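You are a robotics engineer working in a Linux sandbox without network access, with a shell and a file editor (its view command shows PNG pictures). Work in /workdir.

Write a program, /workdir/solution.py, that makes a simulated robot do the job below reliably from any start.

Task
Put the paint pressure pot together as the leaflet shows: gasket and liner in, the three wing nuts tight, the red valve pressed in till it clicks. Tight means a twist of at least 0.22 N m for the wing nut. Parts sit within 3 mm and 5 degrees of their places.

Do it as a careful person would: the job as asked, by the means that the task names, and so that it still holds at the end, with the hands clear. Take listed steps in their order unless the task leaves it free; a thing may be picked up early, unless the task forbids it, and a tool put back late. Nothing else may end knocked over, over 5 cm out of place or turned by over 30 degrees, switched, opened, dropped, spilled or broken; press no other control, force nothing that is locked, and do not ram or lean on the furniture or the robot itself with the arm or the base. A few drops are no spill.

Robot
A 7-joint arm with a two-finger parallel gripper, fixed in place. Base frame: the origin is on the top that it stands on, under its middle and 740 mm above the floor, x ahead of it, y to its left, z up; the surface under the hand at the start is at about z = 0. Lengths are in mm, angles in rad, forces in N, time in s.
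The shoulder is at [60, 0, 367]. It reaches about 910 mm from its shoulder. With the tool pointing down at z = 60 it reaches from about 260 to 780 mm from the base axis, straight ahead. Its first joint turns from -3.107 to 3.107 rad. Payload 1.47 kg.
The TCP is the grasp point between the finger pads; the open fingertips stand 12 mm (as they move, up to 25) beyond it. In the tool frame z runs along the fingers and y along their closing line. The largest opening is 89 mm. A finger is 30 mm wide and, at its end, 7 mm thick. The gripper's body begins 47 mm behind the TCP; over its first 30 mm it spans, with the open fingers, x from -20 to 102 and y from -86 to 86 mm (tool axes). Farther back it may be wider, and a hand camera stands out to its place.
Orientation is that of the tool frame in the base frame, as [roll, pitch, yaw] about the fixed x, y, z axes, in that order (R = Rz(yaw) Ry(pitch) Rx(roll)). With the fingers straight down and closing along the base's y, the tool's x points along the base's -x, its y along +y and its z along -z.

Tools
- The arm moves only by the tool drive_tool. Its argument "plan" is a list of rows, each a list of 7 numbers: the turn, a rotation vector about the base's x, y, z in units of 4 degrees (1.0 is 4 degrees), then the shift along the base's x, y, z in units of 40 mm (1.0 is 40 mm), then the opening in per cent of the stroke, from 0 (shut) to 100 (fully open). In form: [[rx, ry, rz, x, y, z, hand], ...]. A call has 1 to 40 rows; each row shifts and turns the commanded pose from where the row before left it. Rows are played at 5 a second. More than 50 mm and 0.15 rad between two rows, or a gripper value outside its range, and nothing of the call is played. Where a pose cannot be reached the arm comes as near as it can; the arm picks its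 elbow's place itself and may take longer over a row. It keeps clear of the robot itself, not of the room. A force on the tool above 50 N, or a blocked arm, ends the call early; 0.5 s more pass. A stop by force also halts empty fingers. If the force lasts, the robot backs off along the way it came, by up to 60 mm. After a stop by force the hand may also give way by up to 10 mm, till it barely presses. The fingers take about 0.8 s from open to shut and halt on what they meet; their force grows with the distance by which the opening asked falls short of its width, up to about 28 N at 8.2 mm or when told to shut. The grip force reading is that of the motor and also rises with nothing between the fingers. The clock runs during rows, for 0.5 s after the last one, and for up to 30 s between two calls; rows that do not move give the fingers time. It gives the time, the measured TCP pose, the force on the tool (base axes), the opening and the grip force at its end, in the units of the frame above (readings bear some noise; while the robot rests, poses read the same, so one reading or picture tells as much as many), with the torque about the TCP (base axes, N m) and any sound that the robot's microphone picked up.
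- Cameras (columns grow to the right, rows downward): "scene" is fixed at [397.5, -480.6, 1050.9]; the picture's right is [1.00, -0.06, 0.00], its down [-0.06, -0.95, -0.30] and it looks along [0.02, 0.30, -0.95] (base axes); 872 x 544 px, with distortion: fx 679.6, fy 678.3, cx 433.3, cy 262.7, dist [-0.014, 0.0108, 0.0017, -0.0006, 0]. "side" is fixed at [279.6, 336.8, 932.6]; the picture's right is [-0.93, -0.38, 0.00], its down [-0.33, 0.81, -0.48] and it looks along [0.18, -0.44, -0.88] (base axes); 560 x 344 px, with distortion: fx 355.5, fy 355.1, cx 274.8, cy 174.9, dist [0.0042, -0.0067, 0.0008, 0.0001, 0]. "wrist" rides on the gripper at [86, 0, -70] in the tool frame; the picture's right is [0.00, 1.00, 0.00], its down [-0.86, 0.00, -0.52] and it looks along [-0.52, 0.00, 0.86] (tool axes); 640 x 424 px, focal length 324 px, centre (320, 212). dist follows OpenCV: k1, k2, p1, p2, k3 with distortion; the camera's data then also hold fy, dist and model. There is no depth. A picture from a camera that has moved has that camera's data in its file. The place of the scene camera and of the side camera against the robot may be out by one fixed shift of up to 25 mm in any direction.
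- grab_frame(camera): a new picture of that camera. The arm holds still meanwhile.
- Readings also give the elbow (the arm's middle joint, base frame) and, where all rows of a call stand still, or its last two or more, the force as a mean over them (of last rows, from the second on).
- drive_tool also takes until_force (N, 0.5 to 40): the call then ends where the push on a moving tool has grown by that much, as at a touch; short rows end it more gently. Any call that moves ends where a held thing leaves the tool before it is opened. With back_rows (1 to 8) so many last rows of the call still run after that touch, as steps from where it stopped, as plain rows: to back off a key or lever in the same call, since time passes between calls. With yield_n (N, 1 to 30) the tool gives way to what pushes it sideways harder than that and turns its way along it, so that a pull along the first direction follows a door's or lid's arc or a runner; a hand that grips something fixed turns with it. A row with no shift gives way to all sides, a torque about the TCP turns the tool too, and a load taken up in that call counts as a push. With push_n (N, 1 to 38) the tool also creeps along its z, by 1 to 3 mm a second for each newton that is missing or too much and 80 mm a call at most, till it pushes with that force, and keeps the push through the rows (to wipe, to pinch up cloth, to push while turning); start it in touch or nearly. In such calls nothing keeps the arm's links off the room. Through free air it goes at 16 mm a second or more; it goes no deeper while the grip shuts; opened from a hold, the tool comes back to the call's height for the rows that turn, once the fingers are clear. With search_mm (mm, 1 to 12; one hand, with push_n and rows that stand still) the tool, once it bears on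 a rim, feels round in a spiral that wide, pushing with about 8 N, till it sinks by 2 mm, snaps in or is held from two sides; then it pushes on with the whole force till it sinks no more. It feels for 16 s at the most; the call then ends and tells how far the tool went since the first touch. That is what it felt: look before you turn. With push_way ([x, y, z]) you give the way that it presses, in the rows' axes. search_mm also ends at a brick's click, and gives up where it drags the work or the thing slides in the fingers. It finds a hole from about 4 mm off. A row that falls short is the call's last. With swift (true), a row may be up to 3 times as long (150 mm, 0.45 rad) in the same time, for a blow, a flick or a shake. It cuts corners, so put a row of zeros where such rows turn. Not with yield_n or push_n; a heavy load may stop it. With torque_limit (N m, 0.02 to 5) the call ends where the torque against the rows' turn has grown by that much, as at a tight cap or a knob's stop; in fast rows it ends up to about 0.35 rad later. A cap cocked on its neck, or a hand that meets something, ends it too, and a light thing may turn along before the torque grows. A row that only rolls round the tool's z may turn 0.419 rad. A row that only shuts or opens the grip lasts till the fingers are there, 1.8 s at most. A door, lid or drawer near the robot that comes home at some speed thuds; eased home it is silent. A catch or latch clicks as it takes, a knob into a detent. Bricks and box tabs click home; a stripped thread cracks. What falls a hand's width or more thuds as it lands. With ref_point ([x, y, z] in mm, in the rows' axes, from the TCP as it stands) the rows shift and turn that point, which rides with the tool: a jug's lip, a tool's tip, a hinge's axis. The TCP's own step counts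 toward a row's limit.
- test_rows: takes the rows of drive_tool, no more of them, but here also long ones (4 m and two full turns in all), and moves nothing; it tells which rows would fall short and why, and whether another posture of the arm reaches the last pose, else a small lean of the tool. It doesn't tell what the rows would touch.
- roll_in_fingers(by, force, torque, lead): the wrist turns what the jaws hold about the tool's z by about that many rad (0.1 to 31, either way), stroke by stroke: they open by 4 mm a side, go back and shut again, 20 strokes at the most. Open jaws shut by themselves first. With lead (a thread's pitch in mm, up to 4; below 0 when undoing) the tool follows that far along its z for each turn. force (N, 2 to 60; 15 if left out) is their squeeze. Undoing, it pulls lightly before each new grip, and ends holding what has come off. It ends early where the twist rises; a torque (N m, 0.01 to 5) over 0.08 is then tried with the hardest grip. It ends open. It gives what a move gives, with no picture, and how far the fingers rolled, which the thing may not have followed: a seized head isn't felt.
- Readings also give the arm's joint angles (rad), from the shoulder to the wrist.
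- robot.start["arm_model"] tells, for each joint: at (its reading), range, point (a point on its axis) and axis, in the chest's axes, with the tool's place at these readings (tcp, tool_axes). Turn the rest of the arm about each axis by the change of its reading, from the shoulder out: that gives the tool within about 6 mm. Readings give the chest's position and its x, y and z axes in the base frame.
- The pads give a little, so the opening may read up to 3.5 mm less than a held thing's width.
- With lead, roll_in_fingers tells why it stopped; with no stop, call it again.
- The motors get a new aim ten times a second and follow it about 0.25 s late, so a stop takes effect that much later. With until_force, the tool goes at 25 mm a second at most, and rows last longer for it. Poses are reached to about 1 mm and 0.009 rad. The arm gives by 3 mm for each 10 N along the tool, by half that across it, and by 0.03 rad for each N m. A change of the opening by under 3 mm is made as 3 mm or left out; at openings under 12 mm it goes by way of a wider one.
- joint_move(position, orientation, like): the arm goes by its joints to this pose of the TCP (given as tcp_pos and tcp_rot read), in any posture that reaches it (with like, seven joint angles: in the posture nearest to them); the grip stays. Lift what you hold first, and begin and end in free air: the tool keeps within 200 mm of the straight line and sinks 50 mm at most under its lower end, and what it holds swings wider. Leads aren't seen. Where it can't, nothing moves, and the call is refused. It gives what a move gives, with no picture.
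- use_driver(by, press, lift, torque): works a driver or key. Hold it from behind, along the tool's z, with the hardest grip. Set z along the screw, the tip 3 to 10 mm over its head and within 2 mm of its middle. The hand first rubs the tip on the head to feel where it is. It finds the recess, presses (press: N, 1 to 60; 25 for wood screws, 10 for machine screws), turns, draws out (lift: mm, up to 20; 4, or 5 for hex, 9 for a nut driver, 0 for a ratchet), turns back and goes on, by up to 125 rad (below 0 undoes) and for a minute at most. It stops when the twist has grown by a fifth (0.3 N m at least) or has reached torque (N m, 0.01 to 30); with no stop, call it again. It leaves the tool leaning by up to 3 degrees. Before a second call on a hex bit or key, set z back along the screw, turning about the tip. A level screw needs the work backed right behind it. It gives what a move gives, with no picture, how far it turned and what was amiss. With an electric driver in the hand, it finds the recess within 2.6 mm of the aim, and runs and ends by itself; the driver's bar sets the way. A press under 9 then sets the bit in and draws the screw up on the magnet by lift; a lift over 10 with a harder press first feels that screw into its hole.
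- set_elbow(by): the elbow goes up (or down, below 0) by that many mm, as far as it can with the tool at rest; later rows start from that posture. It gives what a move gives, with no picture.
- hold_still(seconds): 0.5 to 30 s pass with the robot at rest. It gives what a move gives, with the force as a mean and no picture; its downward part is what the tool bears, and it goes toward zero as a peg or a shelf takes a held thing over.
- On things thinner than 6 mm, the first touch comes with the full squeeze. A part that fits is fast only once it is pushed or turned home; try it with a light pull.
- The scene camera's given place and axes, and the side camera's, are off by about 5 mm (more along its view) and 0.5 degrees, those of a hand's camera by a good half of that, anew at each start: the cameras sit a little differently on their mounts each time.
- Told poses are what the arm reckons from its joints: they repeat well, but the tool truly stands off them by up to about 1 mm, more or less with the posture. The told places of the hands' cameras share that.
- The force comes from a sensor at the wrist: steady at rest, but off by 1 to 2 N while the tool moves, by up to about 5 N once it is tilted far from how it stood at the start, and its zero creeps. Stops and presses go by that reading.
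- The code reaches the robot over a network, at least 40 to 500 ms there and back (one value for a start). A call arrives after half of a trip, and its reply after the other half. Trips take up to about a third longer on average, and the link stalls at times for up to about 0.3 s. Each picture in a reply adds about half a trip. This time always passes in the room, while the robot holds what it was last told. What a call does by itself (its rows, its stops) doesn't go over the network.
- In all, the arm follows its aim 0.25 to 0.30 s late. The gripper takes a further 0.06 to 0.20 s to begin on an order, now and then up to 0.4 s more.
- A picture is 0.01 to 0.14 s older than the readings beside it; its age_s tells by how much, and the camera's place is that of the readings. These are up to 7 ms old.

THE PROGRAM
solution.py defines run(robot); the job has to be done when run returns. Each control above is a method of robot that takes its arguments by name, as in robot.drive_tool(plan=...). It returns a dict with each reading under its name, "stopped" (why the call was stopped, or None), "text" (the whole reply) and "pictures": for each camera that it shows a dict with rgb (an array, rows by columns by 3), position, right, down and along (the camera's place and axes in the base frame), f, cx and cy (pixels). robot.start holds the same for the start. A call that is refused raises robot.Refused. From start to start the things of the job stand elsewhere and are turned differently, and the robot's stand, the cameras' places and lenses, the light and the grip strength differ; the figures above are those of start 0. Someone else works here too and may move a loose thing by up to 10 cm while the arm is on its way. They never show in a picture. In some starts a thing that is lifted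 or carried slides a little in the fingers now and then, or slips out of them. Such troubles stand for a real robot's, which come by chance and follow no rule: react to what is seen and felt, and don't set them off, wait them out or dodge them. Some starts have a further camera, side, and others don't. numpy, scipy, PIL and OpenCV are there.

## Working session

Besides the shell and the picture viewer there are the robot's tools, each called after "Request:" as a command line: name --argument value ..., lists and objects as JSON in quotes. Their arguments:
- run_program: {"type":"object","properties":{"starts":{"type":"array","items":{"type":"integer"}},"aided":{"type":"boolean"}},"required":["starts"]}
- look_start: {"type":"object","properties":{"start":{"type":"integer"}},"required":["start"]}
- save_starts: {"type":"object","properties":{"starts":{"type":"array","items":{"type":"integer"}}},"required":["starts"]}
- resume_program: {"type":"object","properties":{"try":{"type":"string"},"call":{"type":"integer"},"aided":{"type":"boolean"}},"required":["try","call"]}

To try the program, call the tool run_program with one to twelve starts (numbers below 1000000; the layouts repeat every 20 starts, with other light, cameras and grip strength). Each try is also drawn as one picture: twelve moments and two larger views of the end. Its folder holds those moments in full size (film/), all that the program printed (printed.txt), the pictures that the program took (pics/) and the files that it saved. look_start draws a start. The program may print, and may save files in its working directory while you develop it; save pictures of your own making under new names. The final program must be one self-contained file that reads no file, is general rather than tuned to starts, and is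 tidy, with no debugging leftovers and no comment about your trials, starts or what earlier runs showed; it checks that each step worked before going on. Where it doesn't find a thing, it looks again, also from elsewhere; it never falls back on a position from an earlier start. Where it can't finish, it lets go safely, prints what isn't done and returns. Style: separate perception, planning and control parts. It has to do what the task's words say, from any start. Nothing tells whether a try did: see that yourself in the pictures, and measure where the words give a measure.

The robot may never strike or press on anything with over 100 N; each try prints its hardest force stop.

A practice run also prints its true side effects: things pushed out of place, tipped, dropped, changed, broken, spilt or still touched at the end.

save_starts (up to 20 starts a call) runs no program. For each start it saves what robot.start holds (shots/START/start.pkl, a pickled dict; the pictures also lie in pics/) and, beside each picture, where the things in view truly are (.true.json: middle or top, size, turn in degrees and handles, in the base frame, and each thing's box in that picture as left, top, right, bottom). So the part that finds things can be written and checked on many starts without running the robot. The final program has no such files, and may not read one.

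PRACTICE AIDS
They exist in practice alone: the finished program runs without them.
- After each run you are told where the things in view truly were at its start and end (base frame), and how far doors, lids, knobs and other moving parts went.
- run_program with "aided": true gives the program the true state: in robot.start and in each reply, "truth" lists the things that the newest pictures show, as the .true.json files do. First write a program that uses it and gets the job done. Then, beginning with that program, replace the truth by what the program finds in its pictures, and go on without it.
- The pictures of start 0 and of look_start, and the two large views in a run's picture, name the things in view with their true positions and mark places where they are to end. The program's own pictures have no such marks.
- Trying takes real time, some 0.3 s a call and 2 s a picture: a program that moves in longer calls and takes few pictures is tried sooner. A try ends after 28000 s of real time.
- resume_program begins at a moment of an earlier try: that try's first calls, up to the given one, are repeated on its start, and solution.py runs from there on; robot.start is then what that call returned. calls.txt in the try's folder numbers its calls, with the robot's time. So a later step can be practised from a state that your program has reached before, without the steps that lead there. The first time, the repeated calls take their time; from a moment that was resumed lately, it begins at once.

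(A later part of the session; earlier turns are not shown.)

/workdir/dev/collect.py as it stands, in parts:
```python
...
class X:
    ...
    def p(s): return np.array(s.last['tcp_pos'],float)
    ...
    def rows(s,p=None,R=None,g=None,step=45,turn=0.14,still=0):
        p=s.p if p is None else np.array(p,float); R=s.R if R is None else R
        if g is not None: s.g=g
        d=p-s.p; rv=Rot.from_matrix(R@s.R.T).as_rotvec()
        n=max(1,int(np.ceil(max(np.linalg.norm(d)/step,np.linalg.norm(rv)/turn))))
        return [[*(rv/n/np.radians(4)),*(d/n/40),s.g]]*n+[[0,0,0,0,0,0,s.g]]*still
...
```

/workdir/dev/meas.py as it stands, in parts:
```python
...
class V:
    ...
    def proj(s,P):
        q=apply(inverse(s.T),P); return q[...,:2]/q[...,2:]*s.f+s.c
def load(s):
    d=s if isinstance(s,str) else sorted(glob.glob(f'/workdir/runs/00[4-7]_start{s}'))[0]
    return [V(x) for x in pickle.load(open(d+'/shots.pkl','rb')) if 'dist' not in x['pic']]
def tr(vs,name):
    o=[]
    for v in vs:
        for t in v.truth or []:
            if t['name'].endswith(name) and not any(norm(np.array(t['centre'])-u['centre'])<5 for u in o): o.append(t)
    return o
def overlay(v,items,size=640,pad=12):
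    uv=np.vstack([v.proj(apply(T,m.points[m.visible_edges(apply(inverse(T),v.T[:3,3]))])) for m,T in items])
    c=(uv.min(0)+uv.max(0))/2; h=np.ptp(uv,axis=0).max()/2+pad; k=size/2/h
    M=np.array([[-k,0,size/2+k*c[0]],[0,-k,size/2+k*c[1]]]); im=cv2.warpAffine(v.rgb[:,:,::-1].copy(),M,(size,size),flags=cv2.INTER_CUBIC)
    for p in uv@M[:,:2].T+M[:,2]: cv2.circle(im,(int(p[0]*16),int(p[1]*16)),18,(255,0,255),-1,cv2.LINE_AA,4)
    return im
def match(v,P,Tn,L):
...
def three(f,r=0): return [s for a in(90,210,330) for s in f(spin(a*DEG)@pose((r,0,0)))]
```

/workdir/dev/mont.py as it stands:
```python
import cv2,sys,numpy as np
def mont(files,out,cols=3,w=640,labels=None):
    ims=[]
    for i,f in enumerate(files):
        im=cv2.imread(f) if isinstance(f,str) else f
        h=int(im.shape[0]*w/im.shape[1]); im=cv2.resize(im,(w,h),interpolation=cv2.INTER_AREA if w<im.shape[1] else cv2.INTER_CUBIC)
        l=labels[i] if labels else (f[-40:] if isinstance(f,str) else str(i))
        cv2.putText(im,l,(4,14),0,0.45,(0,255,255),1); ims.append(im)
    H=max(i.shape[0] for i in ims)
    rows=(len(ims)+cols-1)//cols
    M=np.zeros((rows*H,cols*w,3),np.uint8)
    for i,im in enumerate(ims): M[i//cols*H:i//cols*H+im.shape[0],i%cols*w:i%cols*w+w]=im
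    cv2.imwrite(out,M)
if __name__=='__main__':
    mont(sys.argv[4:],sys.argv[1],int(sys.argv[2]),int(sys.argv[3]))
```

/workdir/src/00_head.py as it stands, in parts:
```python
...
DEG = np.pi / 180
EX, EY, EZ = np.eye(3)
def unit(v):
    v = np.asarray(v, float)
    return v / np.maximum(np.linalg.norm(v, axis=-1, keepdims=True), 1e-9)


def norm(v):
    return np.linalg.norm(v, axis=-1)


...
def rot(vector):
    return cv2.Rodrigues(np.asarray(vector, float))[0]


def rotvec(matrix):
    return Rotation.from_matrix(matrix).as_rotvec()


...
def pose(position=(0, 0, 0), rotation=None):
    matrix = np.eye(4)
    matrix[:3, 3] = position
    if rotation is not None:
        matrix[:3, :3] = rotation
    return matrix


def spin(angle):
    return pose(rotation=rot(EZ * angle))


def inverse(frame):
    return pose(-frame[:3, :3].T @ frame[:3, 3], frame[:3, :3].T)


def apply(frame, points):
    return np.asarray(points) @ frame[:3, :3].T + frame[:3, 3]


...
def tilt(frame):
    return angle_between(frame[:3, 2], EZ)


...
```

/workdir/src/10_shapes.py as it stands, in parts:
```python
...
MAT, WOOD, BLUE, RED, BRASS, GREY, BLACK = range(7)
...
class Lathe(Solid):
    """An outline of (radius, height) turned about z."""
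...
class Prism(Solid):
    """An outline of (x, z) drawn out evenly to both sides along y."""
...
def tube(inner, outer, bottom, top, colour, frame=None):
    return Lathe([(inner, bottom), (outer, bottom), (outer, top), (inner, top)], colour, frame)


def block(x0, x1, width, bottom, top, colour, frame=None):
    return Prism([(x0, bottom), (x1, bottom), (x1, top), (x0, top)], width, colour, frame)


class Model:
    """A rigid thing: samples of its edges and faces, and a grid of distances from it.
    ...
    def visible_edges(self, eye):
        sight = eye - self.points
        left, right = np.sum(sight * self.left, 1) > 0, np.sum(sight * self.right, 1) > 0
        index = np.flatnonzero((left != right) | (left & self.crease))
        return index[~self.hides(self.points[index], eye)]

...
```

View /workdir/tmp/a.jpg

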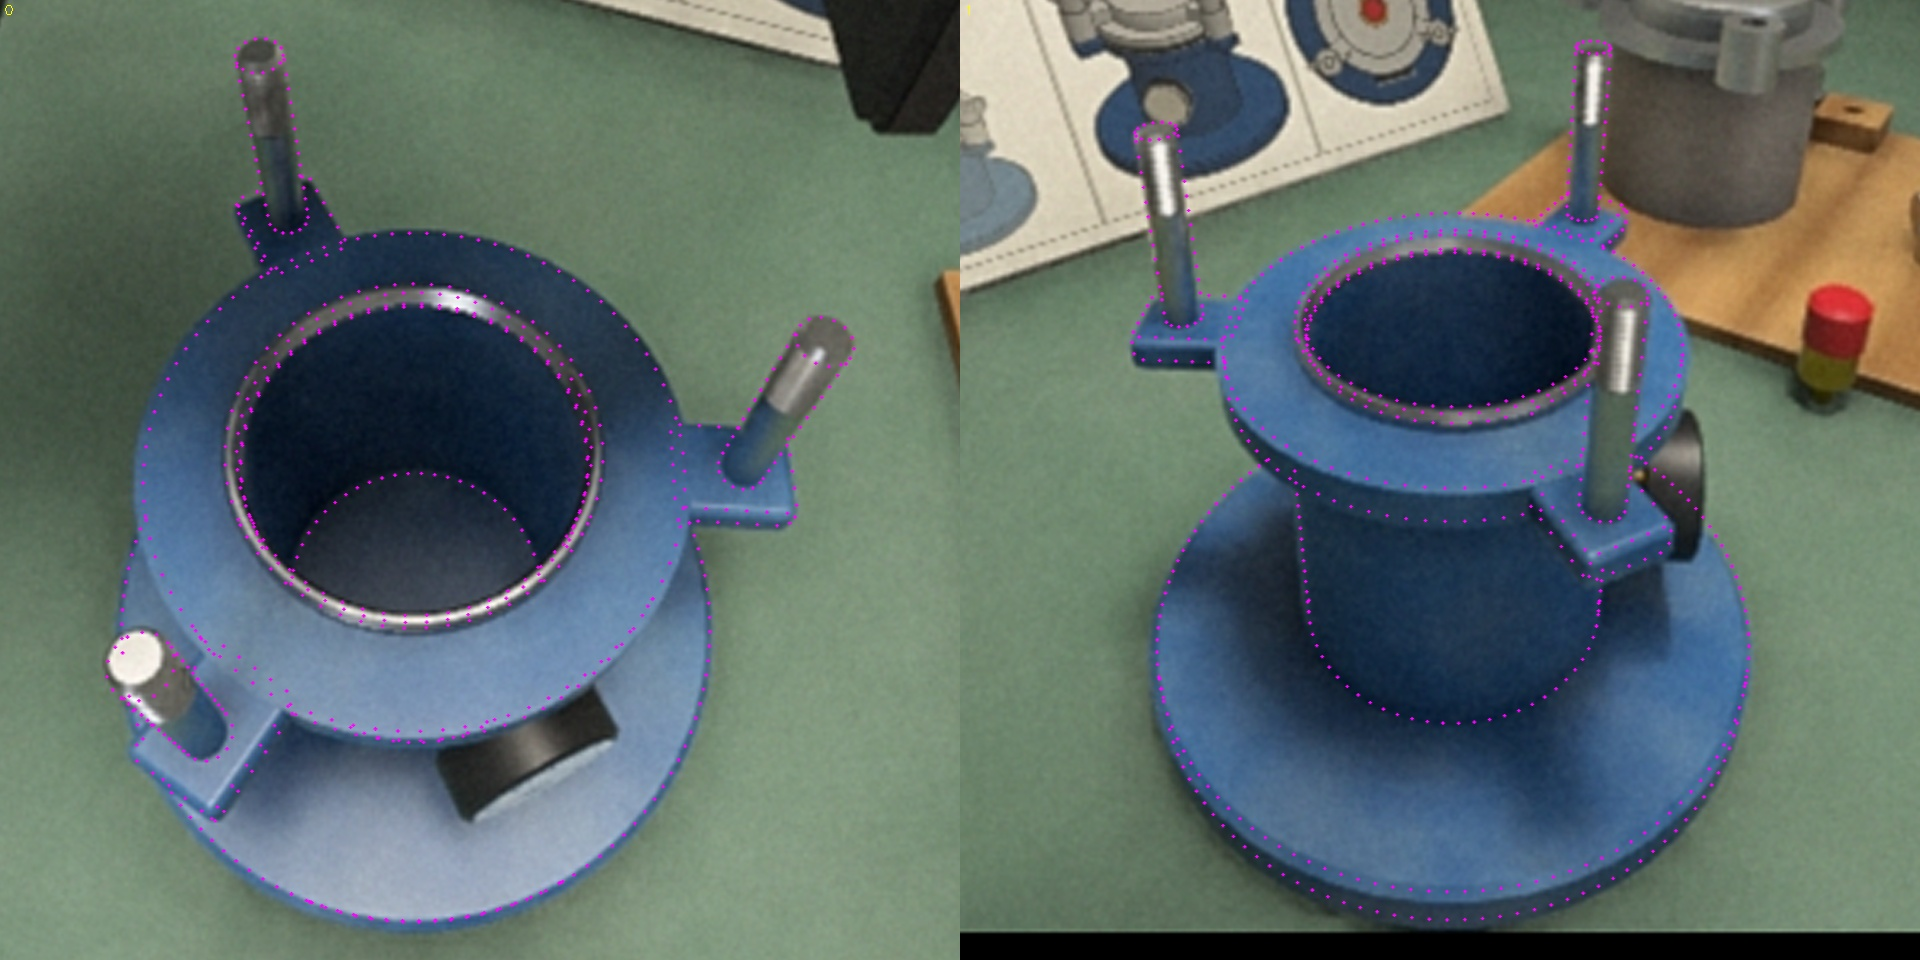

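```bash
cd /workdir; cat >> dev/meas.py <<'E'
def param_jac(m,build,P):
    "displacement of every edge sample per unit of each parameter"
    keys=list(P); J=np.zeros((len(m.points),len(keys),3)); done=np.zeros(len(m.points),bool)
    alt=[build({**P,k:P[k]+0.01}) for k in keys]
    for si,s in enumerate(m.solids):
        l=apply(inverse(s.frame),m.points); lathe=isinstance(s,Lathe)
        a=np.c_[np.hypot(l[:,0],l[:,1]),l[:,2]] if lathe else l[:,[0,2]]
        for ci,(c,sd) in enumerate(zip(s.outline,s.sides)):
            t=np.clip((a-c)@sd/(sd@sd),0,1); k=(norm(a-c-t[:,None]*sd)<1e-4)&~done
            if not lathe: k&=abs(l[:,1])<s.half+1e-4
            if not k.any(): continue
            done|=k
            for j,S in enumerate(alt):
                u=S[si]; b=u.outline[ci]+t[k,None]*u.sides[ci]
                q=unit(l[k]*[1,1,0])*b[:,:1]+EZ*b[:,1:] if lathe else np.c_[b[:,0],l[k,1]*u.half/s.half,b[:,1]]
                J[k,j]=(apply(u.frame,q)-m.points[k])*100
    return J
def joint(build,P,step,sets,Ls,psig,cal=True,usef=False,quiet=False):
    "sets: list of [views,T]"
    keys=list(P); K=len(keys)
    for L in Ls:
        m=Model('m',build(P),0,step); JP=param_jac(m,build,P); blocks=[]
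        for st in sets:
            vs,T=st; rows=[]; nv=len(vs)
            for vi,v in enumerate(vs):
                i=m.visible_edges(apply(inverse(T),v.T[:3,3])); W=apply(T,m.points[i])
                if not len(i): continue
                q,n,w=match(v,W,m.tangents[i]@T[:3,:3].T,L)
                uv=v.proj(W); r=np.sum((q-uv)*n,1); C=apply(inverse(v.T),W)
                gc=np.c_[n,-np.sum(n*C[:,:2],1)/C[:,2]]*v.f/C[:,2:]; gw=gc@v.T[:3,:3].T
                Jv=np.zeros((len(i),nv*3)); Jv[:,vi*3:vi*3+3]=gw
                rows.append(np.c_[np.einsum('nkj,nj->nk',JP[i],gw@T[:3,:3]),gw,np.cross(W-T[:3,3],gw),-gc,-np.cross(C,gc),np.sum((uv-v.c)*n,1)/v.f,Jv,r,w])
            R=np.vstack(rows); v=vs[0]; e=1 if cal else 1e-5
            sig=np.r_[psig,[2.5*e]*3,[0.005*e]*3,3 if usef else 1e-5,[0.05]*(nv*3)]; x0=np.r_[np.zeros(6),v.fix[:3,3]*cal,rotvec(v.fix[:3,:3])*cal,0,np.zeros(nv*3)]
            blocks.append([R,sig,x0,np.zeros(len(sig))])
        d=np.zeros(K)
        for it in range(8):
            H=np.eye(K)*.3; b=np.zeros(K); tmp=[]; E=[]
            for R,sig,x0,x in blocks:
                A,B,r=R[:,:K],R[:,K:-2],R[:,-2]; e=r-A@d-B@x; w=R[:,-1]/(1+(e/(L/5))**2); E.append(e[R[:,-1]>.5])
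                D=np.linalg.inv((B.T*w)@B+np.diag(1/sig**2)); Cc=(A.T*w)@B; g=(B.T*w)@r-x0/sig**2
                H+=(A.T*w)@A-Cc@D@Cc.T; b+=(A.T*w)@r-Cc@D@g; tmp.append((D,Cc,g))
            d=np.linalg.solve(H,b)
            for bl,(D,Cc,g) in zip(blocks,tmp): bl[3]=D@(g-Cc.T@d)
        for k,dd in zip(keys,d): P[k]=float(P[k]+dd)
        for st,bl in zip(sets,blocks):
            x=bl[3]; st[1]=pose(st[1][:3,3]+x[:3],rot(x[3:6])@st[1][:3,:3])
            if cal:
                F=st[0][0].fix@pose(x[6:9],rot(x[9:12]))
                for v in st[0]: v.fix=F; v.f+=x[12]
        if not quiet or L==Ls[-1]: print(L,'mad %.3f'%np.median(abs(np.concatenate(E))),{k:round(P[k],2) for k in keys},flush=True)
    return Model('m',build(P),0,step),blocks
ALL=[0,12]+[s for s in range(20,40) if s!=32]
E
cat > dev/m1.py <<'E'
exec(open('/workdir/dev/meas.py').read())
def build(p):
    return [Lathe([(0,0),(p['rb'],0),(p['rb'],p['hb']),(p['ro'],p['hb']),(p['ro'],p['zf0']),(p['rf'],p['zf0']),(p['rf'],p['zf']),(p['ri'],p['zf']),(p['ri'],p['zi']),(0,p['zi'])],BLUE),tube(p['rs0'],p['rs1'],p['zf']-.01,p['zs'],GREY)]+three(lambda F:[block(45,p['xl'],p['wl'],p['zl'],p['zl1'],BLUE,F)])+three(lambda F:[tube(0,p['rst'],88,p['zst'],GREY,F)],p['R'])
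P=dict(rb=72,hb=10,ro=36,zf0=86,rf=49,zf=92,ri=31,zi=12,rs0=31.1,rs1=33,zs=96,xl=67,wl=16,zl=86,zl1=91.9,rst=4,zst=136,R=58)
sets=[]
for s in ALL:
    A=load(s); t=tr(A,'pot')[0]; vs=[v for v in A if v.tag=='pot']; T=pose([*t['centre'][:2],0],rot(EZ*t['yaw']*DEG))
    vs+=[v for v in A if v.tag!='pot' and (apply(inverse(v.T),t['centre'])[2]>100) and abs(v.proj(t['centre'])[0]-320)<240 and 50<v.proj(t['centre'])[1]<230][:4]
    sets.append([vs,T])
m,B=joint(build,P,4,sets,(12,10,8,6,5,4,3,3,2,2),[50,50,1e-4,1e-6,1e-6,1],usef=True)
for s,(vs,T),b in zip(ALL,sets,B): v=vs[0]; print(s,len(vs),T[:2,3],v.fix[:3,3],rotvec(v.fix[:3,:3])/DEG,round(v.f,1),abs(b[3][13:]).max().round(2))
pickle.dump({s:st[0][0].fix for s,st in zip(ALL,sets)},open('tmp/fix.pkl','wb'))
mont([overlay(v,[(m,sets[0][1])],960) for v in sets[0][0][2:5:2]],'tmp/a.jpg',2,960)
E
time python3 dev/m1.py
```

```text
12 mad 0.841 {'rb': 70.26, 'hb': 11.38, 'ro': 35.17, 'zf0': 90.66, 'rf': 49.05, 'zf': 91.89, 'ri': 31.01, 'zi': 12.63, 'rs0': 31.18, 'rs1': 31.54, 'zs': 94.54, 'xl': 66.51, 'wl': 16.62, 'zl': 85.24, 'zl1': 90.02, 'rst': 3.33, 'zst': 134.51, 'R': 57.93}
10 mad 0.653 {'rb': 69.91, 'hb': 11.53, 'ro': 32.19, 'zf0': 90.54, 'rf': 48.96, 'zf': 91.82, 'ri': 30.91, 'zi': 13.68, 'rs0': 31.17, 'rs1': 31.05, 'zs': 95.16, 'xl': 66.38, 'wl': 16.64, 'zl': 83.96, 'zl1': 90.38, 'rst': 3.34, 'zst': 135.06, 'R': 57.9}
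8 mad 0.670 {'rb': 69.86, 'hb': 12.6, 'ro': 31.07, 'zf0': 90.68, 'rf': 48.95, 'zf': 91.81, 'ri': 30.74, 'zi': 13.39, 'rs0': 31.08, 'rs1': 31.1, 'zs': 95.67, 'xl': 66.35, 'wl': 16.54, 'zl': 83.65, 'zl1': 90.78, 'rst': 3.36, 'zst': 135.26, 'R': 57.95}
6 mad 0.510 {'rb': 69.86, 'hb': 13.08, 'ro': 30.7, 'zf0': 91.36, 'rf': 48.98, 'zf': 91.59, 'ri': 30.68, 'zi': 14.23, 'rs0': 31.23, 'rs1': 31.09, 'zs': 95.78, 'xl': 66.37, 'wl': 16.46, 'zl': 83.61, 'zl1': 90.84, 'rst': 3.36, 'zst': 135.32, 'R': 57.96}
5 mad 0.529 {'rb': 69.87, 'hb': 13.16, 'ro': 30.56, 'zf0': 91.78, 'rf': 49.02, 'zf': 91.54, 'ri': 30.66, 'zi': 14.85, 'rs0': 31.17, 'rs1': 31.17, 'zs': 95.83, 'xl': 66.42, 'wl': 16.53, 'zl': 83.73, 'zl1': 90.98, 'rst': 3.37, 'zst': 135.42, 'R': 58.01}
4 mad 0.466 {'rb': 69.85, 'hb': 13.14, 'ro': 30.51, 'zf0': 91.57, 'rf': 48.96, 'zf': 91.51, 'ri': 30.62, 'zi': 15.28, 'rs0': 31.14, 'rs1': 31.19, 'zs': 95.87, 'xl': 66.42, 'wl': 16.6, 'zl': 83.88, 'zl1': 91.03, 'rst': 3.39, 'zst': 135.44, 'R': 58.02}
3 mad 0.393 {'rb': 69.87, 'hb': 13.06, 'ro': 30.54, 'zf0': 91.58, 'rf': 48.93, 'zf': 91.51, 'ri': 30.57, 'zi': 15.69, 'rs0': 31.17, 'rs1': 31.14, 'zs': 95.79, 'xl': 66.44, 'wl': 16.72, 'zl': 84.07, 'zl1': 91.01, 'rst': 3.42, 'zst': 135.41, 'R': 58.04}
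3 mad 0.431 {'rb': 69.89, 'hb': 13.0, 'ro': 30.56, 'zf0': 91.62, 'rf': 48.95, 'zf': 91.52, 'ri': 30.56, 'zi': 15.77, 'rs0': 31.15, 'rs1': 31.18, 'zs': 95.88, 'xl': 66.49, 'wl': 16.81, 'zl': 84.23, 'zl1': 91.01, 'rst': 3.44, 'zst': 135.44, 'R': 58.07}
2 mad 0.360 {'rb': 69.91, 'hb': 12.9, 'ro': 30.6, 'zf0': 91.62, 'rf': 48.92, 'zf': 91.57, 'ri': 30.45, 'zi': 16.24, 'rs0': 31.15, 'rs1': 31.13, 'zs': 95.8, 'xl': 66.5, 'wl': 16.92, 'zl': 84.39, 'zl1': 90.95, 'rst': 3.49, 'zst': 135.29, 'R': 58.09}
2 mad 0.392 {'rb': 69.93, 'hb': 12.82, 'ro': 30.62, 'zf0': 91.66, 'rf': 48.94, 'zf': 91.57, 'ri': 30.42, 'zi': 16.37, 'rs0': 31.15, 'rs1': 31.17, 'zs': 95.87, 'xl': 66.55, 'wl': 17.0, 'zl': 84.53, 'zl1': 90.93, 'rst': 3.54, 'zst': 135.18, 'R': 58.1}
0 5 [ 473.95 -150.87] [-0.4  -2.13  3.12] [ 0.26 -0.3  -0.32] 323.1 0.06
12 6 [392.03 -53.14] [ 0.09  0.16 -3.04] [ 0.28 -0.39 -0.19] 322.0 0.06
20 6 [ 474.6  -151.24] [-3.73  3.03  5.03] [-0.24  0.14 -0.1 ] 324.1 0.06
21 7 [394.81 -86.66] [ 0.39 -1.5   3.94] [0.02 0.47 0.23] 322.1 0.05
22 7 [453.57 332.37] [-1.65 -1.41 -0.  ] [ 0.17 -0.23 -0.16] 322.5 0.09
23 6 [441.2  -25.96] [1.4  1.72 4.03] [-0.05  0.2  -0.25] 324.2 0.05
24 6 [490.32 100.91] [-1.25 -1.38  6.83] [-0.16  0.06 -0.12] 322.2 0.04
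25 7 [423.82 -80.1 ] [ 0.13 -0.39 -3.26] [-0.09  0.28 -0.26] 324.2 0.05
26 6 [ 424.25 -161.23] [-1.13 -1.28 -7.11] [-0.31 -0.02  0.15] 321.6 0.05
27 6 [468.26 135.16] [ 0.22 -3.29 -2.12] [0.24 0.02 0.34] 323.8 0.07
28 7 [331.56  -9.73] [-0.95  1.43 -2.38] [ 0.59 -0.12 -0.56] 322.2 0.11
29 7 [434.03 -10.82] [-1.91 -2.52 -5.84] [-0.03  0.34  0.01] 322.4 0.04
30 7 [435.48 -91.54] [-1.09 -0.97 -0.75] [-0.03 -0.22  0.07] 323.3 0.05
31 6 [451.58 293.32] [-0.54 -0.11  0.99] [-0.   -0.01  0.03] 321.8 0.05
33 6 [530.74 -42.54] [-0.5  -3.31  2.63] [-0.38 -0.13 -0.07] 323.1 0.07
34 7 [393.75  30.13] [ 1.38 -0.34 -0.01] [ 0.05 -0.19  0.24] 322.0 0.04
35 9 [339.46  65.42] [ 0.64 -0.97  6.66] [ 0.23 -0.37 -0.48] 324.5 0.06
36 7 [ 390.48 -129.21] [-0.99 -0.14 -2.78] [ 0.17 -0.27 -0.08] 322.2 0.06
37 7 [ 440.54 -120.13] [ 1.32 -0.11  3.67] [-0.04 -0.08 -0.08] 324.6 0.04
38 6 [ 302.1 -253.7] [-0.5  -0.01 -1.4 ] [ 0.31 -0.32  0.05] 323.6 0.05
39 7 [ 264.15 -326.9 ] [-3.15 -1.13 -0.32] [ 0.18 -0.08 -0.1 ] 324.3 0.07
real	0m35.830s
user	0m49.407s
sys	0m2.143s
```

```bash
cd /workdir; python3 - <<'E'
s=open('dev/m1.py').read()
s=s.replace("tube(p['rs0'],p['rs1'],p['zf']-.01,p['zs'],GREY)","Lathe([(p['ri']+.1,p['zf']-.2),(p['rs2'],p['zf']-.01),(p['rs1'],p['zs']),(p['ri']+.1,p['zs'])],GREY)")
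s=s.replace("P=dict(rb=72,hb=10,ro=36,zf0=86,rf=49,zf=92,ri=31,zi=12,rs0=31.1,rs1=33,zs=96,xl=67,wl=16,zl=86,zl1=91.9,rst=4,zst=136,R=58)","P=dict(rb=70,hb=11.5,ro=34.5,zf0=85,rf=49,zf=91.7,ri=30.5,zi=15,rs2=33.5,rs1=31.5,zs=96,xl=66.5,wl=17,zl=84.5,zl1=91.5,rst=3.7,zst=135.5,R=58); FX=pickle.load(open('tmp/fix.pkl','rb'))")
s=s.replace("    sets.append","    for v in vs: v.fix=FX[s]\n    sets.append").replace("(12,10,8,6,5,4,3,3,2,2)","(3,2,2,2,2,1.5)").replace("usef=True","quiet=True").replace("for s,(vs,T),b in zip(ALL,sets,B)","for s,(vs,T),b in zip(ALL[:4],sets,B)")
open('dev/m1.py','w').write(s)
E
python3 dev/m1.py
```

```text
1.5 mad 0.313 {'rb': 69.9, 'hb': 12.53, 'ro': 35.95, 'zf0': 83.77, 'rf': 48.92, 'zf': 91.49, 'ri': 30.98, 'zi': 14.79, 'rs2': 33.24, 'rs1': 31.12, 'zs': 95.77, 'xl': 66.71, 'wl': 17.49, 'zl': 85.02, 'zl1': 90.37, 'rst': 3.77, 'zst': 134.19, 'R': 57.93}
0 5 [ 473.95 -150.87] [-0.46 -2.25  2.96] [ 0.25 -0.27 -0.36] 323.6 0.05
12 6 [392.03 -53.15] [-0.4   0.2  -3.83] [ 0.31 -0.25 -0.22] 323.6 0.07
20 6 [ 474.61 -151.22] [-3.74  2.87  5.57] [-0.26  0.14 -0.05] 323.6 0.08
21 7 [394.79 -86.7 ] [-0.09 -1.42  3.05] [0.05 0.59 0.22] 323.6 0.04
```

View /workdir/tmp/a.jpg

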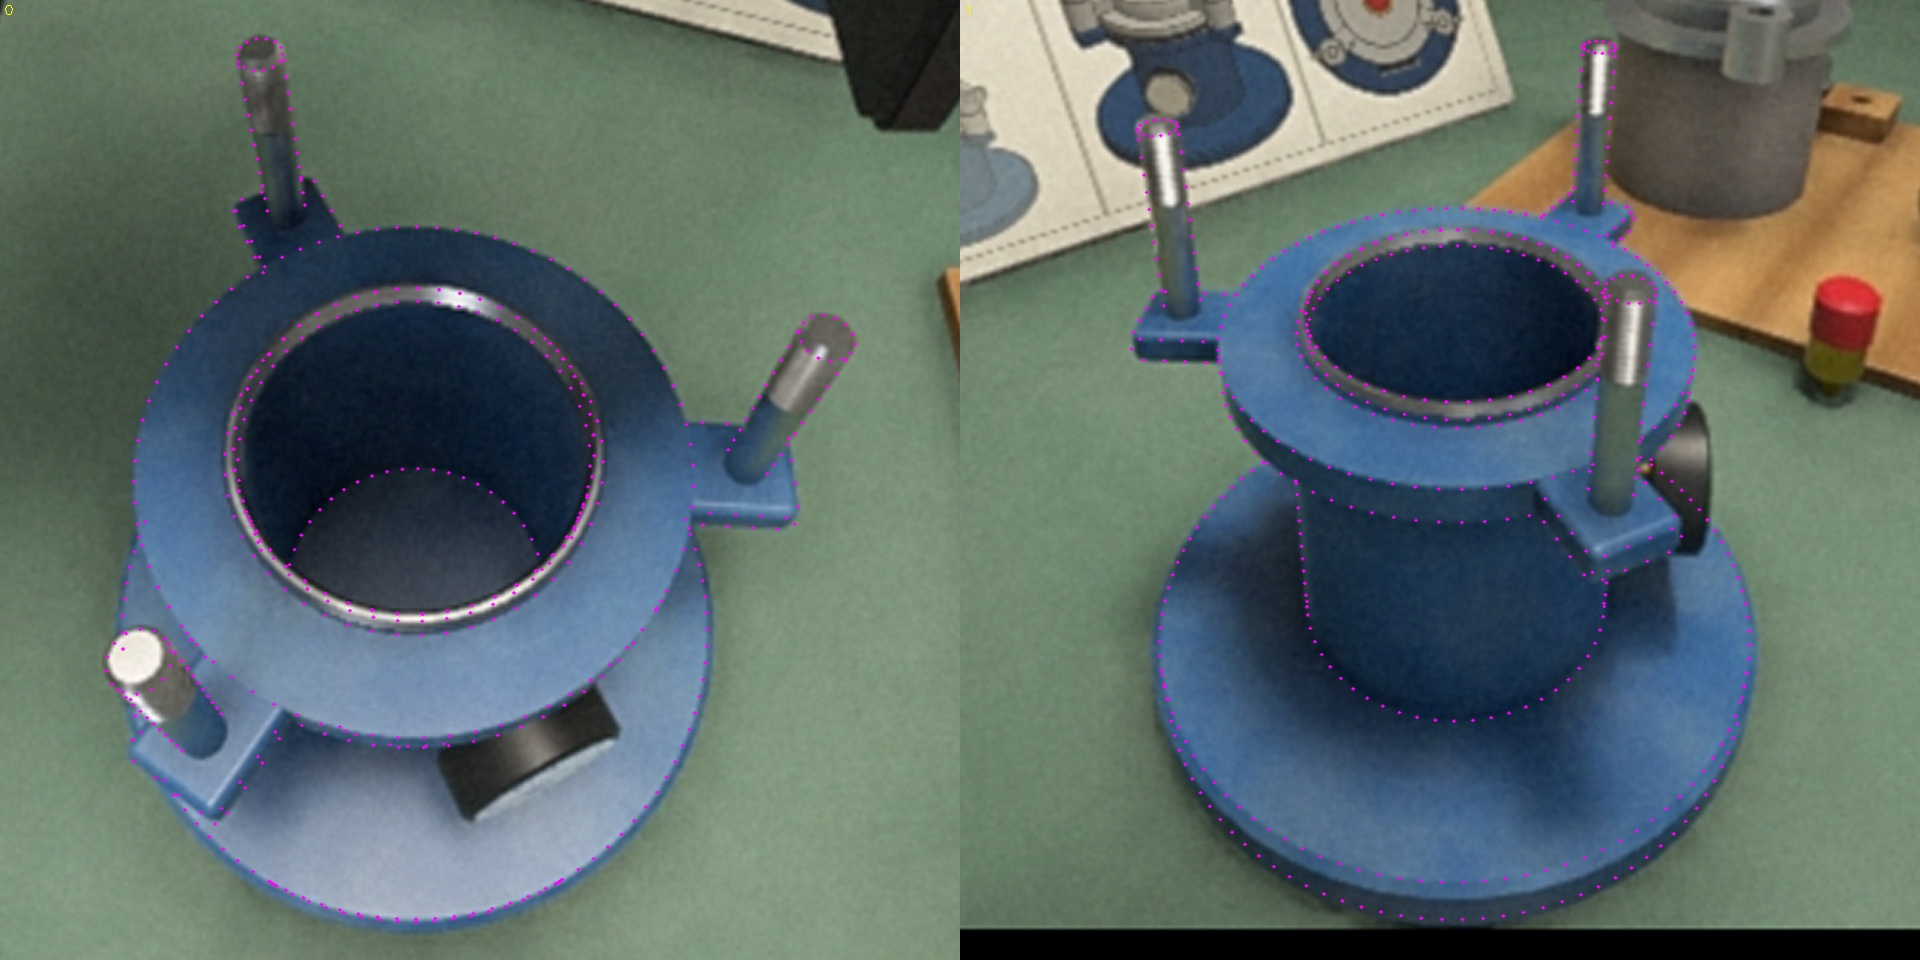

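```bash
cd /workdir; cat > dev/m2.py <<'E'
exec(open('/workdir/dev/meas.py').read())
FX=pickle.load(open('tmp/fix.pkl','rb')); D={s:load(s) for s in ALL}
for s in ALL:
    for v in D[s]: v.fix=FX[s]
def inview(v,c,dmax): 
    q=apply(inverse(v.T),c); u=v.proj(c)
    return 60<q[2]<dmax and abs(u[0]-320)<290 and (25<u[1]<250 or (abs(u[0]-320)<80 and 25<u[1]<400))
def collect(name,off,dmax,ok=lambda t:t['tilt']==0,starts=ALL,nmax=5):
    sets=[]
    for s in starts:
        for t in tr(D[s],name):
            if not ok(t): continue
            R=rot(EZ*t['yaw']*DEG)@rot(EX*t['tilt']*DEG); vs=sorted([v for v in D[s] if inview(v,t['centre'],dmax)],key=lambda v:norm(v.T[:3,3]-t['centre']))[:nmax]
            if len(vs)>=2: sets.append([vs,pose(np.array(t['centre'])-R@off,R)])
    return sets
ims=[]; which=sys.argv[1:]
if 'lid' in which:
    def build(p):
        return [Lathe([(0,p['zc']),(p['rc'],p['zc']),(p['rc'],0),(p['rf'],0),(p['rf'],p['hf']),(p['rd'],p['hf']),(p['rd'],p['hd']),(p['rn'],p['hn']),(p['rn'],p['zb']),(0,p['zb'])],GREY),tube(p['rh'],p['rb'],p['zb'],p['zt'],BRASS),tube(0,p['rt'],p['zt0'],12,GREY)]+three(lambda F:[block(33,50,p['wr'],6,p['hr'],GREY,F)])+three(lambda F:[tube(p['rli'],p['rl'],p['zl0'],p['zl'],GREY,F)],p['R'])
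    P=dict(zc=11,rc=30,rf=48,hf=7,rd=36,hd=17,rn=11.5,hn=24,zb=38,rh=4.5,rb=12,zt=50,rt=3,zt0=-66,wr=10,hr=15,rli=4.6,rl=10,zl0=0,zl=22,R=58)
    sets=collect('lid',np.array([0,10,-8]),330,lambda t:t['tilt'] in(0,180))
    m,B=joint(build,P,3.5,sets,(6,5,4,3,3,2,2,2),[50,50,.1,1e-2,1e-2,1],cal=False,quiet=True)
    print([(round(T[2,3],1),round(tilt(T)/DEG,1)) for v,T in sets].__repr__().replace('np.float64',''))
    ims+=[overlay(v,[(m,sets[k][1])],480) for k,v in((0,sets[0][0][0]),(0,sets[0][0][2]),(1,sets[1][0][0]),(3,sets[3][0][0]))]
if 'nut' in which:
    def build(p):
        w=[(p['x0'],p['z0']),(p['x1'],p['z1']),(p['x2'],p['z2']),(p['x3'],p['z3']),(p['x4'],p['z4']),(p['x5'],p['h']-.2)]
        return [tube(p['ri'],p['ro'],0,p['h'],GREY)]+[Prism(w,p['w'],GREY,spin(a)) for a in(0,np.pi)]
    P=dict(ri=4,ro=8.5,h=12,x0=8,z0=2,x1=17,z1=11,x2=18.5,z2=19,x3=16,z3=23,x4=12,z4=22,x5=7,w=3.6)
    sets=collect('nut',np.array([0,0,11.5]),300)
    m,B=joint(build,P,1.5,sets,(4,3,3,2,2,2,1.5),[50,50,.3,1e-4,1e-4,1],cal=False,quiet=True)
    print(len(sets),np.array([T[2,3] for v,T in sets]))
    ims+=[overlay(v,[(m,st[1])],480) for st in sets[1:3] for v in st[0][:4]]
if 'valve' in which:
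    def build(p):
        return [Lathe([(0,0),(p['rs'],0),(p['rs'],p['zs']),(p['rb'],p['zs']),(p['rb'],p['zb']),(0,p['zb'])],BRASS),Lathe([(0,p['zb']),(p['rc'],p['zb']),(p['rc'],p['zc']),(p['rt'],p['zt']),(0,p['zt'])],RED)]
    P=dict(rs=4,zs=10,rb=8.5,zb=24,rc=10,zc=38,rt=8,zt=40)
    sets=collect('valve',np.array([0,0,20]),300)
    m,B=joint(build,P,1.5,sets,(4,3,3,2,2,2,1.5),[50,50,.03,1e-4,1e-4,1e-4],cal=False,quiet=True)
    ims+=[overlay(v,[(m,sets[0][1])],480) for v in sets[0][0][:4]]
if 'cup' in which:
    build=lambda p:[Lathe([(0,0),(p['r0'],0),(p['r1'],p['h']),(p['r2'],p['h']),(p['r3'],p['f']),(0,p['f'])],GREY)]
    sets=collect('cup',np.array([0,0,46]),350); m,B=joint(build,dict(r0=28,r1=29,h=91,r2=26.5,r3=26,f=3),3,sets,(4,3,3,2,2,2),[50,50,.03,1e-4,1e-4,1e-4],cal=False,quiet=True)
    ims+=[overlay(v,[(m,sets[0][1])],480) for v in sets[0][0][:2]]
if 'gasket' in which:
    build=lambda p:[tube(p['ri'],p['ro'],p['z0'],p['h'],BLACK)]
    sets=collect('gasket',np.array([0,0,3]),350); m,B=joint(build,dict(ri=34,ro=48,z0=0,h=5),3,sets,(4,3,3,2,2,2),[50,50,.003,1e-4,1e-4,1e-4],cal=False,quiet=True)
    ims+=[overlay(v,[(m,sets[0][1])],480) for v in sets[0][0][:1]]
if 'boards' in which:
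    build=lambda p:[block(-p['a'],p['a'],p['b'],0,8,WOOD),tube(p['ri'],p['ro'],8,p['h'],GREY,pose((p['sx'],p['sy'],0))),block(-p['c'],p['c'],2*p['c'],8,p['hb'],WOOD,pose((p['bx'],p['by'],0)))]
    sets=collect('lid board',np.array([0,0,39]),520,starts=[12,27,35,39,23,29,36],nmax=9); m,B=joint(build,dict(a=100,b=220,ri=29,ro=39,h=78,sx=0,sy=48,c=14,hb=20,bx=72,by=-12),5,sets,(8,6,4,3,3,2,2,2),[50,50,.003,1e-4,1e-4,1],cal=False,quiet=True)
    ims+=[overlay(v,[(m,sets[0][1])],480) for v in sets[0][0][-2:]]
    build=lambda p:[block(-p['a'],p['a'],p['b'],0,8,WOOD)]+[block(s*p['x']-p['w'],s*p['x']+p['w'],p['l'],8,17,WOOD,pose((0,p['y'],0))) for s in(-1,1)]
    sets=collect('gasket board',np.array([0,0,9]),520); m,B=joint(build,dict(a=85,b=200,x=21,w=3,l=96,y=-45),5,sets,(6,4,3,3,2,2,2),[50,50,.003,1e-4,1e-4,1],cal=False,quiet=True)
    ims+=[overlay(v,[(m,sets[0][1])],480) for v in sets[0][0][:1]]
    build=lambda p:[Prism([(p['y0'],p['z0']),(p['y1'],0),(p['y1'],p['h'])],p['w'],GREY,spin(np.pi/2))]
    sets=collect('leaflet',np.array([0,0,133]),520); m,B=joint(build,dict(y0=-96,z0=2,y1=94,h=265,w=420),10,sets,(8,6,4,3,3,2,2,2),[.2,.2,.003,1e-5,1e-5,1],cal=False,quiet=True)
    ims+=[overlay(v,[(m,sets[0][1])],480) for v in sets[0][0][2:4]]
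mont(ims,'tmp/a.jpg',4,480)
E
python3 dev/m2.py lid nut valve; cp tmp/a.jpg tmp/b.jpg; python3 dev/m2.py cup gasket boards
```

```text
2 mad 0.247 {'zc': 18.59, 'rc': 31.74, 'rf': 47.92, 'hf': 5.78, 'rd': 34.94, 'hd': 18.8, 'rn': 12.96, 'hn': 26.53, 'zb': 38.03, 'rh': 5.48, 'rb': 12.9, 'zt': 49.81, 'rt': 3.44, 'zt0': -64.32, 'wr': 11.69, 'hr': 16.47, 'rli': 4.42, 'rl': 10.5, 'zl0': 0.01, 'zl': 21.84, 'R': 57.87}
2 mad 0.243 {'zc': 18.66, 'rc': 31.74, 'rf': 47.92, 'hf': 5.81, 'rd': 34.93, 'hd': 18.83, 'rn': 12.96, 'hn': 26.6, 'zb': 38.05, 'rh': 5.48, 'rb': 12.9, 'zt': 49.85, 'rt': 3.45, 'zt0': -64.3, 'wr': 11.74, 'hr': 16.54, 'rli': 4.42, 'rl': 10.5, 'zl0': 0.04, 'zl': 21.87, 'R': 57.87}
2 mad 0.243 {'zc': 18.75, 'rc': 31.74, 'rf': 47.92, 'hf': 5.84, 'rd': 34.93, 'hd': 18.86, 'rn': 12.96, 'hn': 26.63, 'zb': 38.08, 'rh': 5.49, 'rb': 12.9, 'zt': 49.87, 'rt': 3.46, 'zt0': -64.29, 'wr': 11.74, 'hr': 16.59, 'rli': 4.42, 'rl': 10.5, 'zl0': 0.06, 'zl': 21.9, 'R': 57.87}
[((77.7), (0.0)), ((49.6), (179.9)), ((77.4), (0.2)), ((77.9), (0.1)), ((77.9), (0.1)), ((77.6), (0.1)), ((77.9), (0.0)), ((77.9), (0.0)), ((76.7), (0.1)), ((77.9), (0.1)), ((77.8), (0.0)), ((77.9), (0.1)), ((77.6), (0.2)), ((78.2), (0.0)), ((77.9), (0.1)), ((77.8), (0.1)), ((78.0), (0.1))]
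1.5 mad 0.265 {'ri': 3.98, 'ro': 9.01, 'h': 12.78, 'x0': 8.98, 'z0': 0.31, 'x1': 18.19, 'z1': 11.73, 'x2': 18.27, 'z2': 19.64, 'x3': 14.73, 'z3': 21.77, 'x4': 10.19, 'z4': 20.7, 'x5': 7.65, 'w': 3.48}
60 [ 8.37  8.13  8.08 -0.13 -0.22  7.67  7.66  7.08  7.12 -0.   -0.55 -0.38  8.19  8.12  8.4  -0.18  7.92  7.96 -0.56 -0.63  7.84 -0.15  8.03  7.69 -0.37  7.59
  7.51 -0.1   7.75 -0.21 -1.09  6.09  6.45 -0.38  8.03 -0.26  0.31  7.75  7.84 -0.09  7.64 -0.57  7.75  8.04  0.06  8.1   8.25 -0.71  6.62  6.54  7.61  7.53
  7.68  7.85 -0.16  8.48  7.51 -0.63  7.61 -0.37]
1.5 mad 0.278 {'rs': 3.46, 'zs': 10.42, 'rb': 8.89, 'zb': 23.0, 'rc': 9.76, 'zc': 37.54, 'rt': 7.5, 'zt': 39.78}
2 mad 0.231 {'r0': 29.0, 'r1': 29.07, 'h': 90.52, 'r2': 26.27, 'r3': 29.46, 'f': 4.03}
2 mad 0.233 {'r0': 29.01, 'r1': 29.07, 'h': 90.52, 'r2': 26.27, 'r3': 29.54, 'f': 4.34}
2 mad 0.235 {'r0': 29.01, 'r1': 29.07, 'h': 90.52, 'r2': 26.27, 'r3': 29.57, 'f': 4.47}
2 mad 0.233 {'ri': 33.91, 'ro': 47.98, 'z0': -0.14, 'h': 4.18}
2 mad 0.232 {'ri': 33.91, 'ro': 47.97, 'z0': -0.16, 'h': 4.19}
2 mad 0.231 {'ri': 33.91, 'ro': 47.97, 'z0': -0.16, 'h': 4.19}
2 mad 0.411 {'a': 99.48, 'b': 218.92, 'ri': 29.67, 'ro': 38.18, 'h': 77.54, 'sx': -0.32, 'sy': 46.44, 'c': 12.87, 'hb': 18.73, 'bx': 75.63, 'by': -13.92}
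2 mad 0.410 {'a': 99.48, 'b': 218.92, 'ri': 29.6, 'ro': 38.14, 'h': 77.57, 'sx': -0.29, 'sy': 46.36, 'c': 12.88, 'hb': 18.85, 'bx': 75.44, 'by': -13.93}
2 mad 0.408 {'a': 99.48, 'b': 218.91, 'ri': 29.52, 'ro': 38.11, 'h': 77.59, 'sx': -0.24, 'sy': 46.32, 'c': 12.91, 'hb': 18.98, 'bx': 75.3, 'by': -13.97}
2 mad 0.374 {'a': 84.42, 'b': 198.78, 'x': 21.92, 'w': 3.79, 'l': 99.47, 'y': -45.72}
2 mad 0.371 {'a': 84.42, 'b': 198.81, 'x': 21.92, 'w': 3.8, 'l': 99.49, 'y': -45.73}
2 mad 0.370 {'a': 84.42, 'b': 198.84, 'x': 21.92, 'w': 3.8, 'l': 99.49, 'y': -45.74}
2 mad 0.119 {'y0': -97.38, 'z0': 6.04, 'y1': 90.19, 'h': 267.35, 'w': 421.07}
2 mad 0.121 {'y0': -97.38, 'z0': 6.08, 'y1': 90.13, 'h': 267.36, 'w': 420.97}
2 mad 0.120 {'y0': -97.38, 'z0': 6.11, 'y1': 90.12, 'h': 267.37, 'w': 420.95}
```

View /workdir/tmp/b.jpg

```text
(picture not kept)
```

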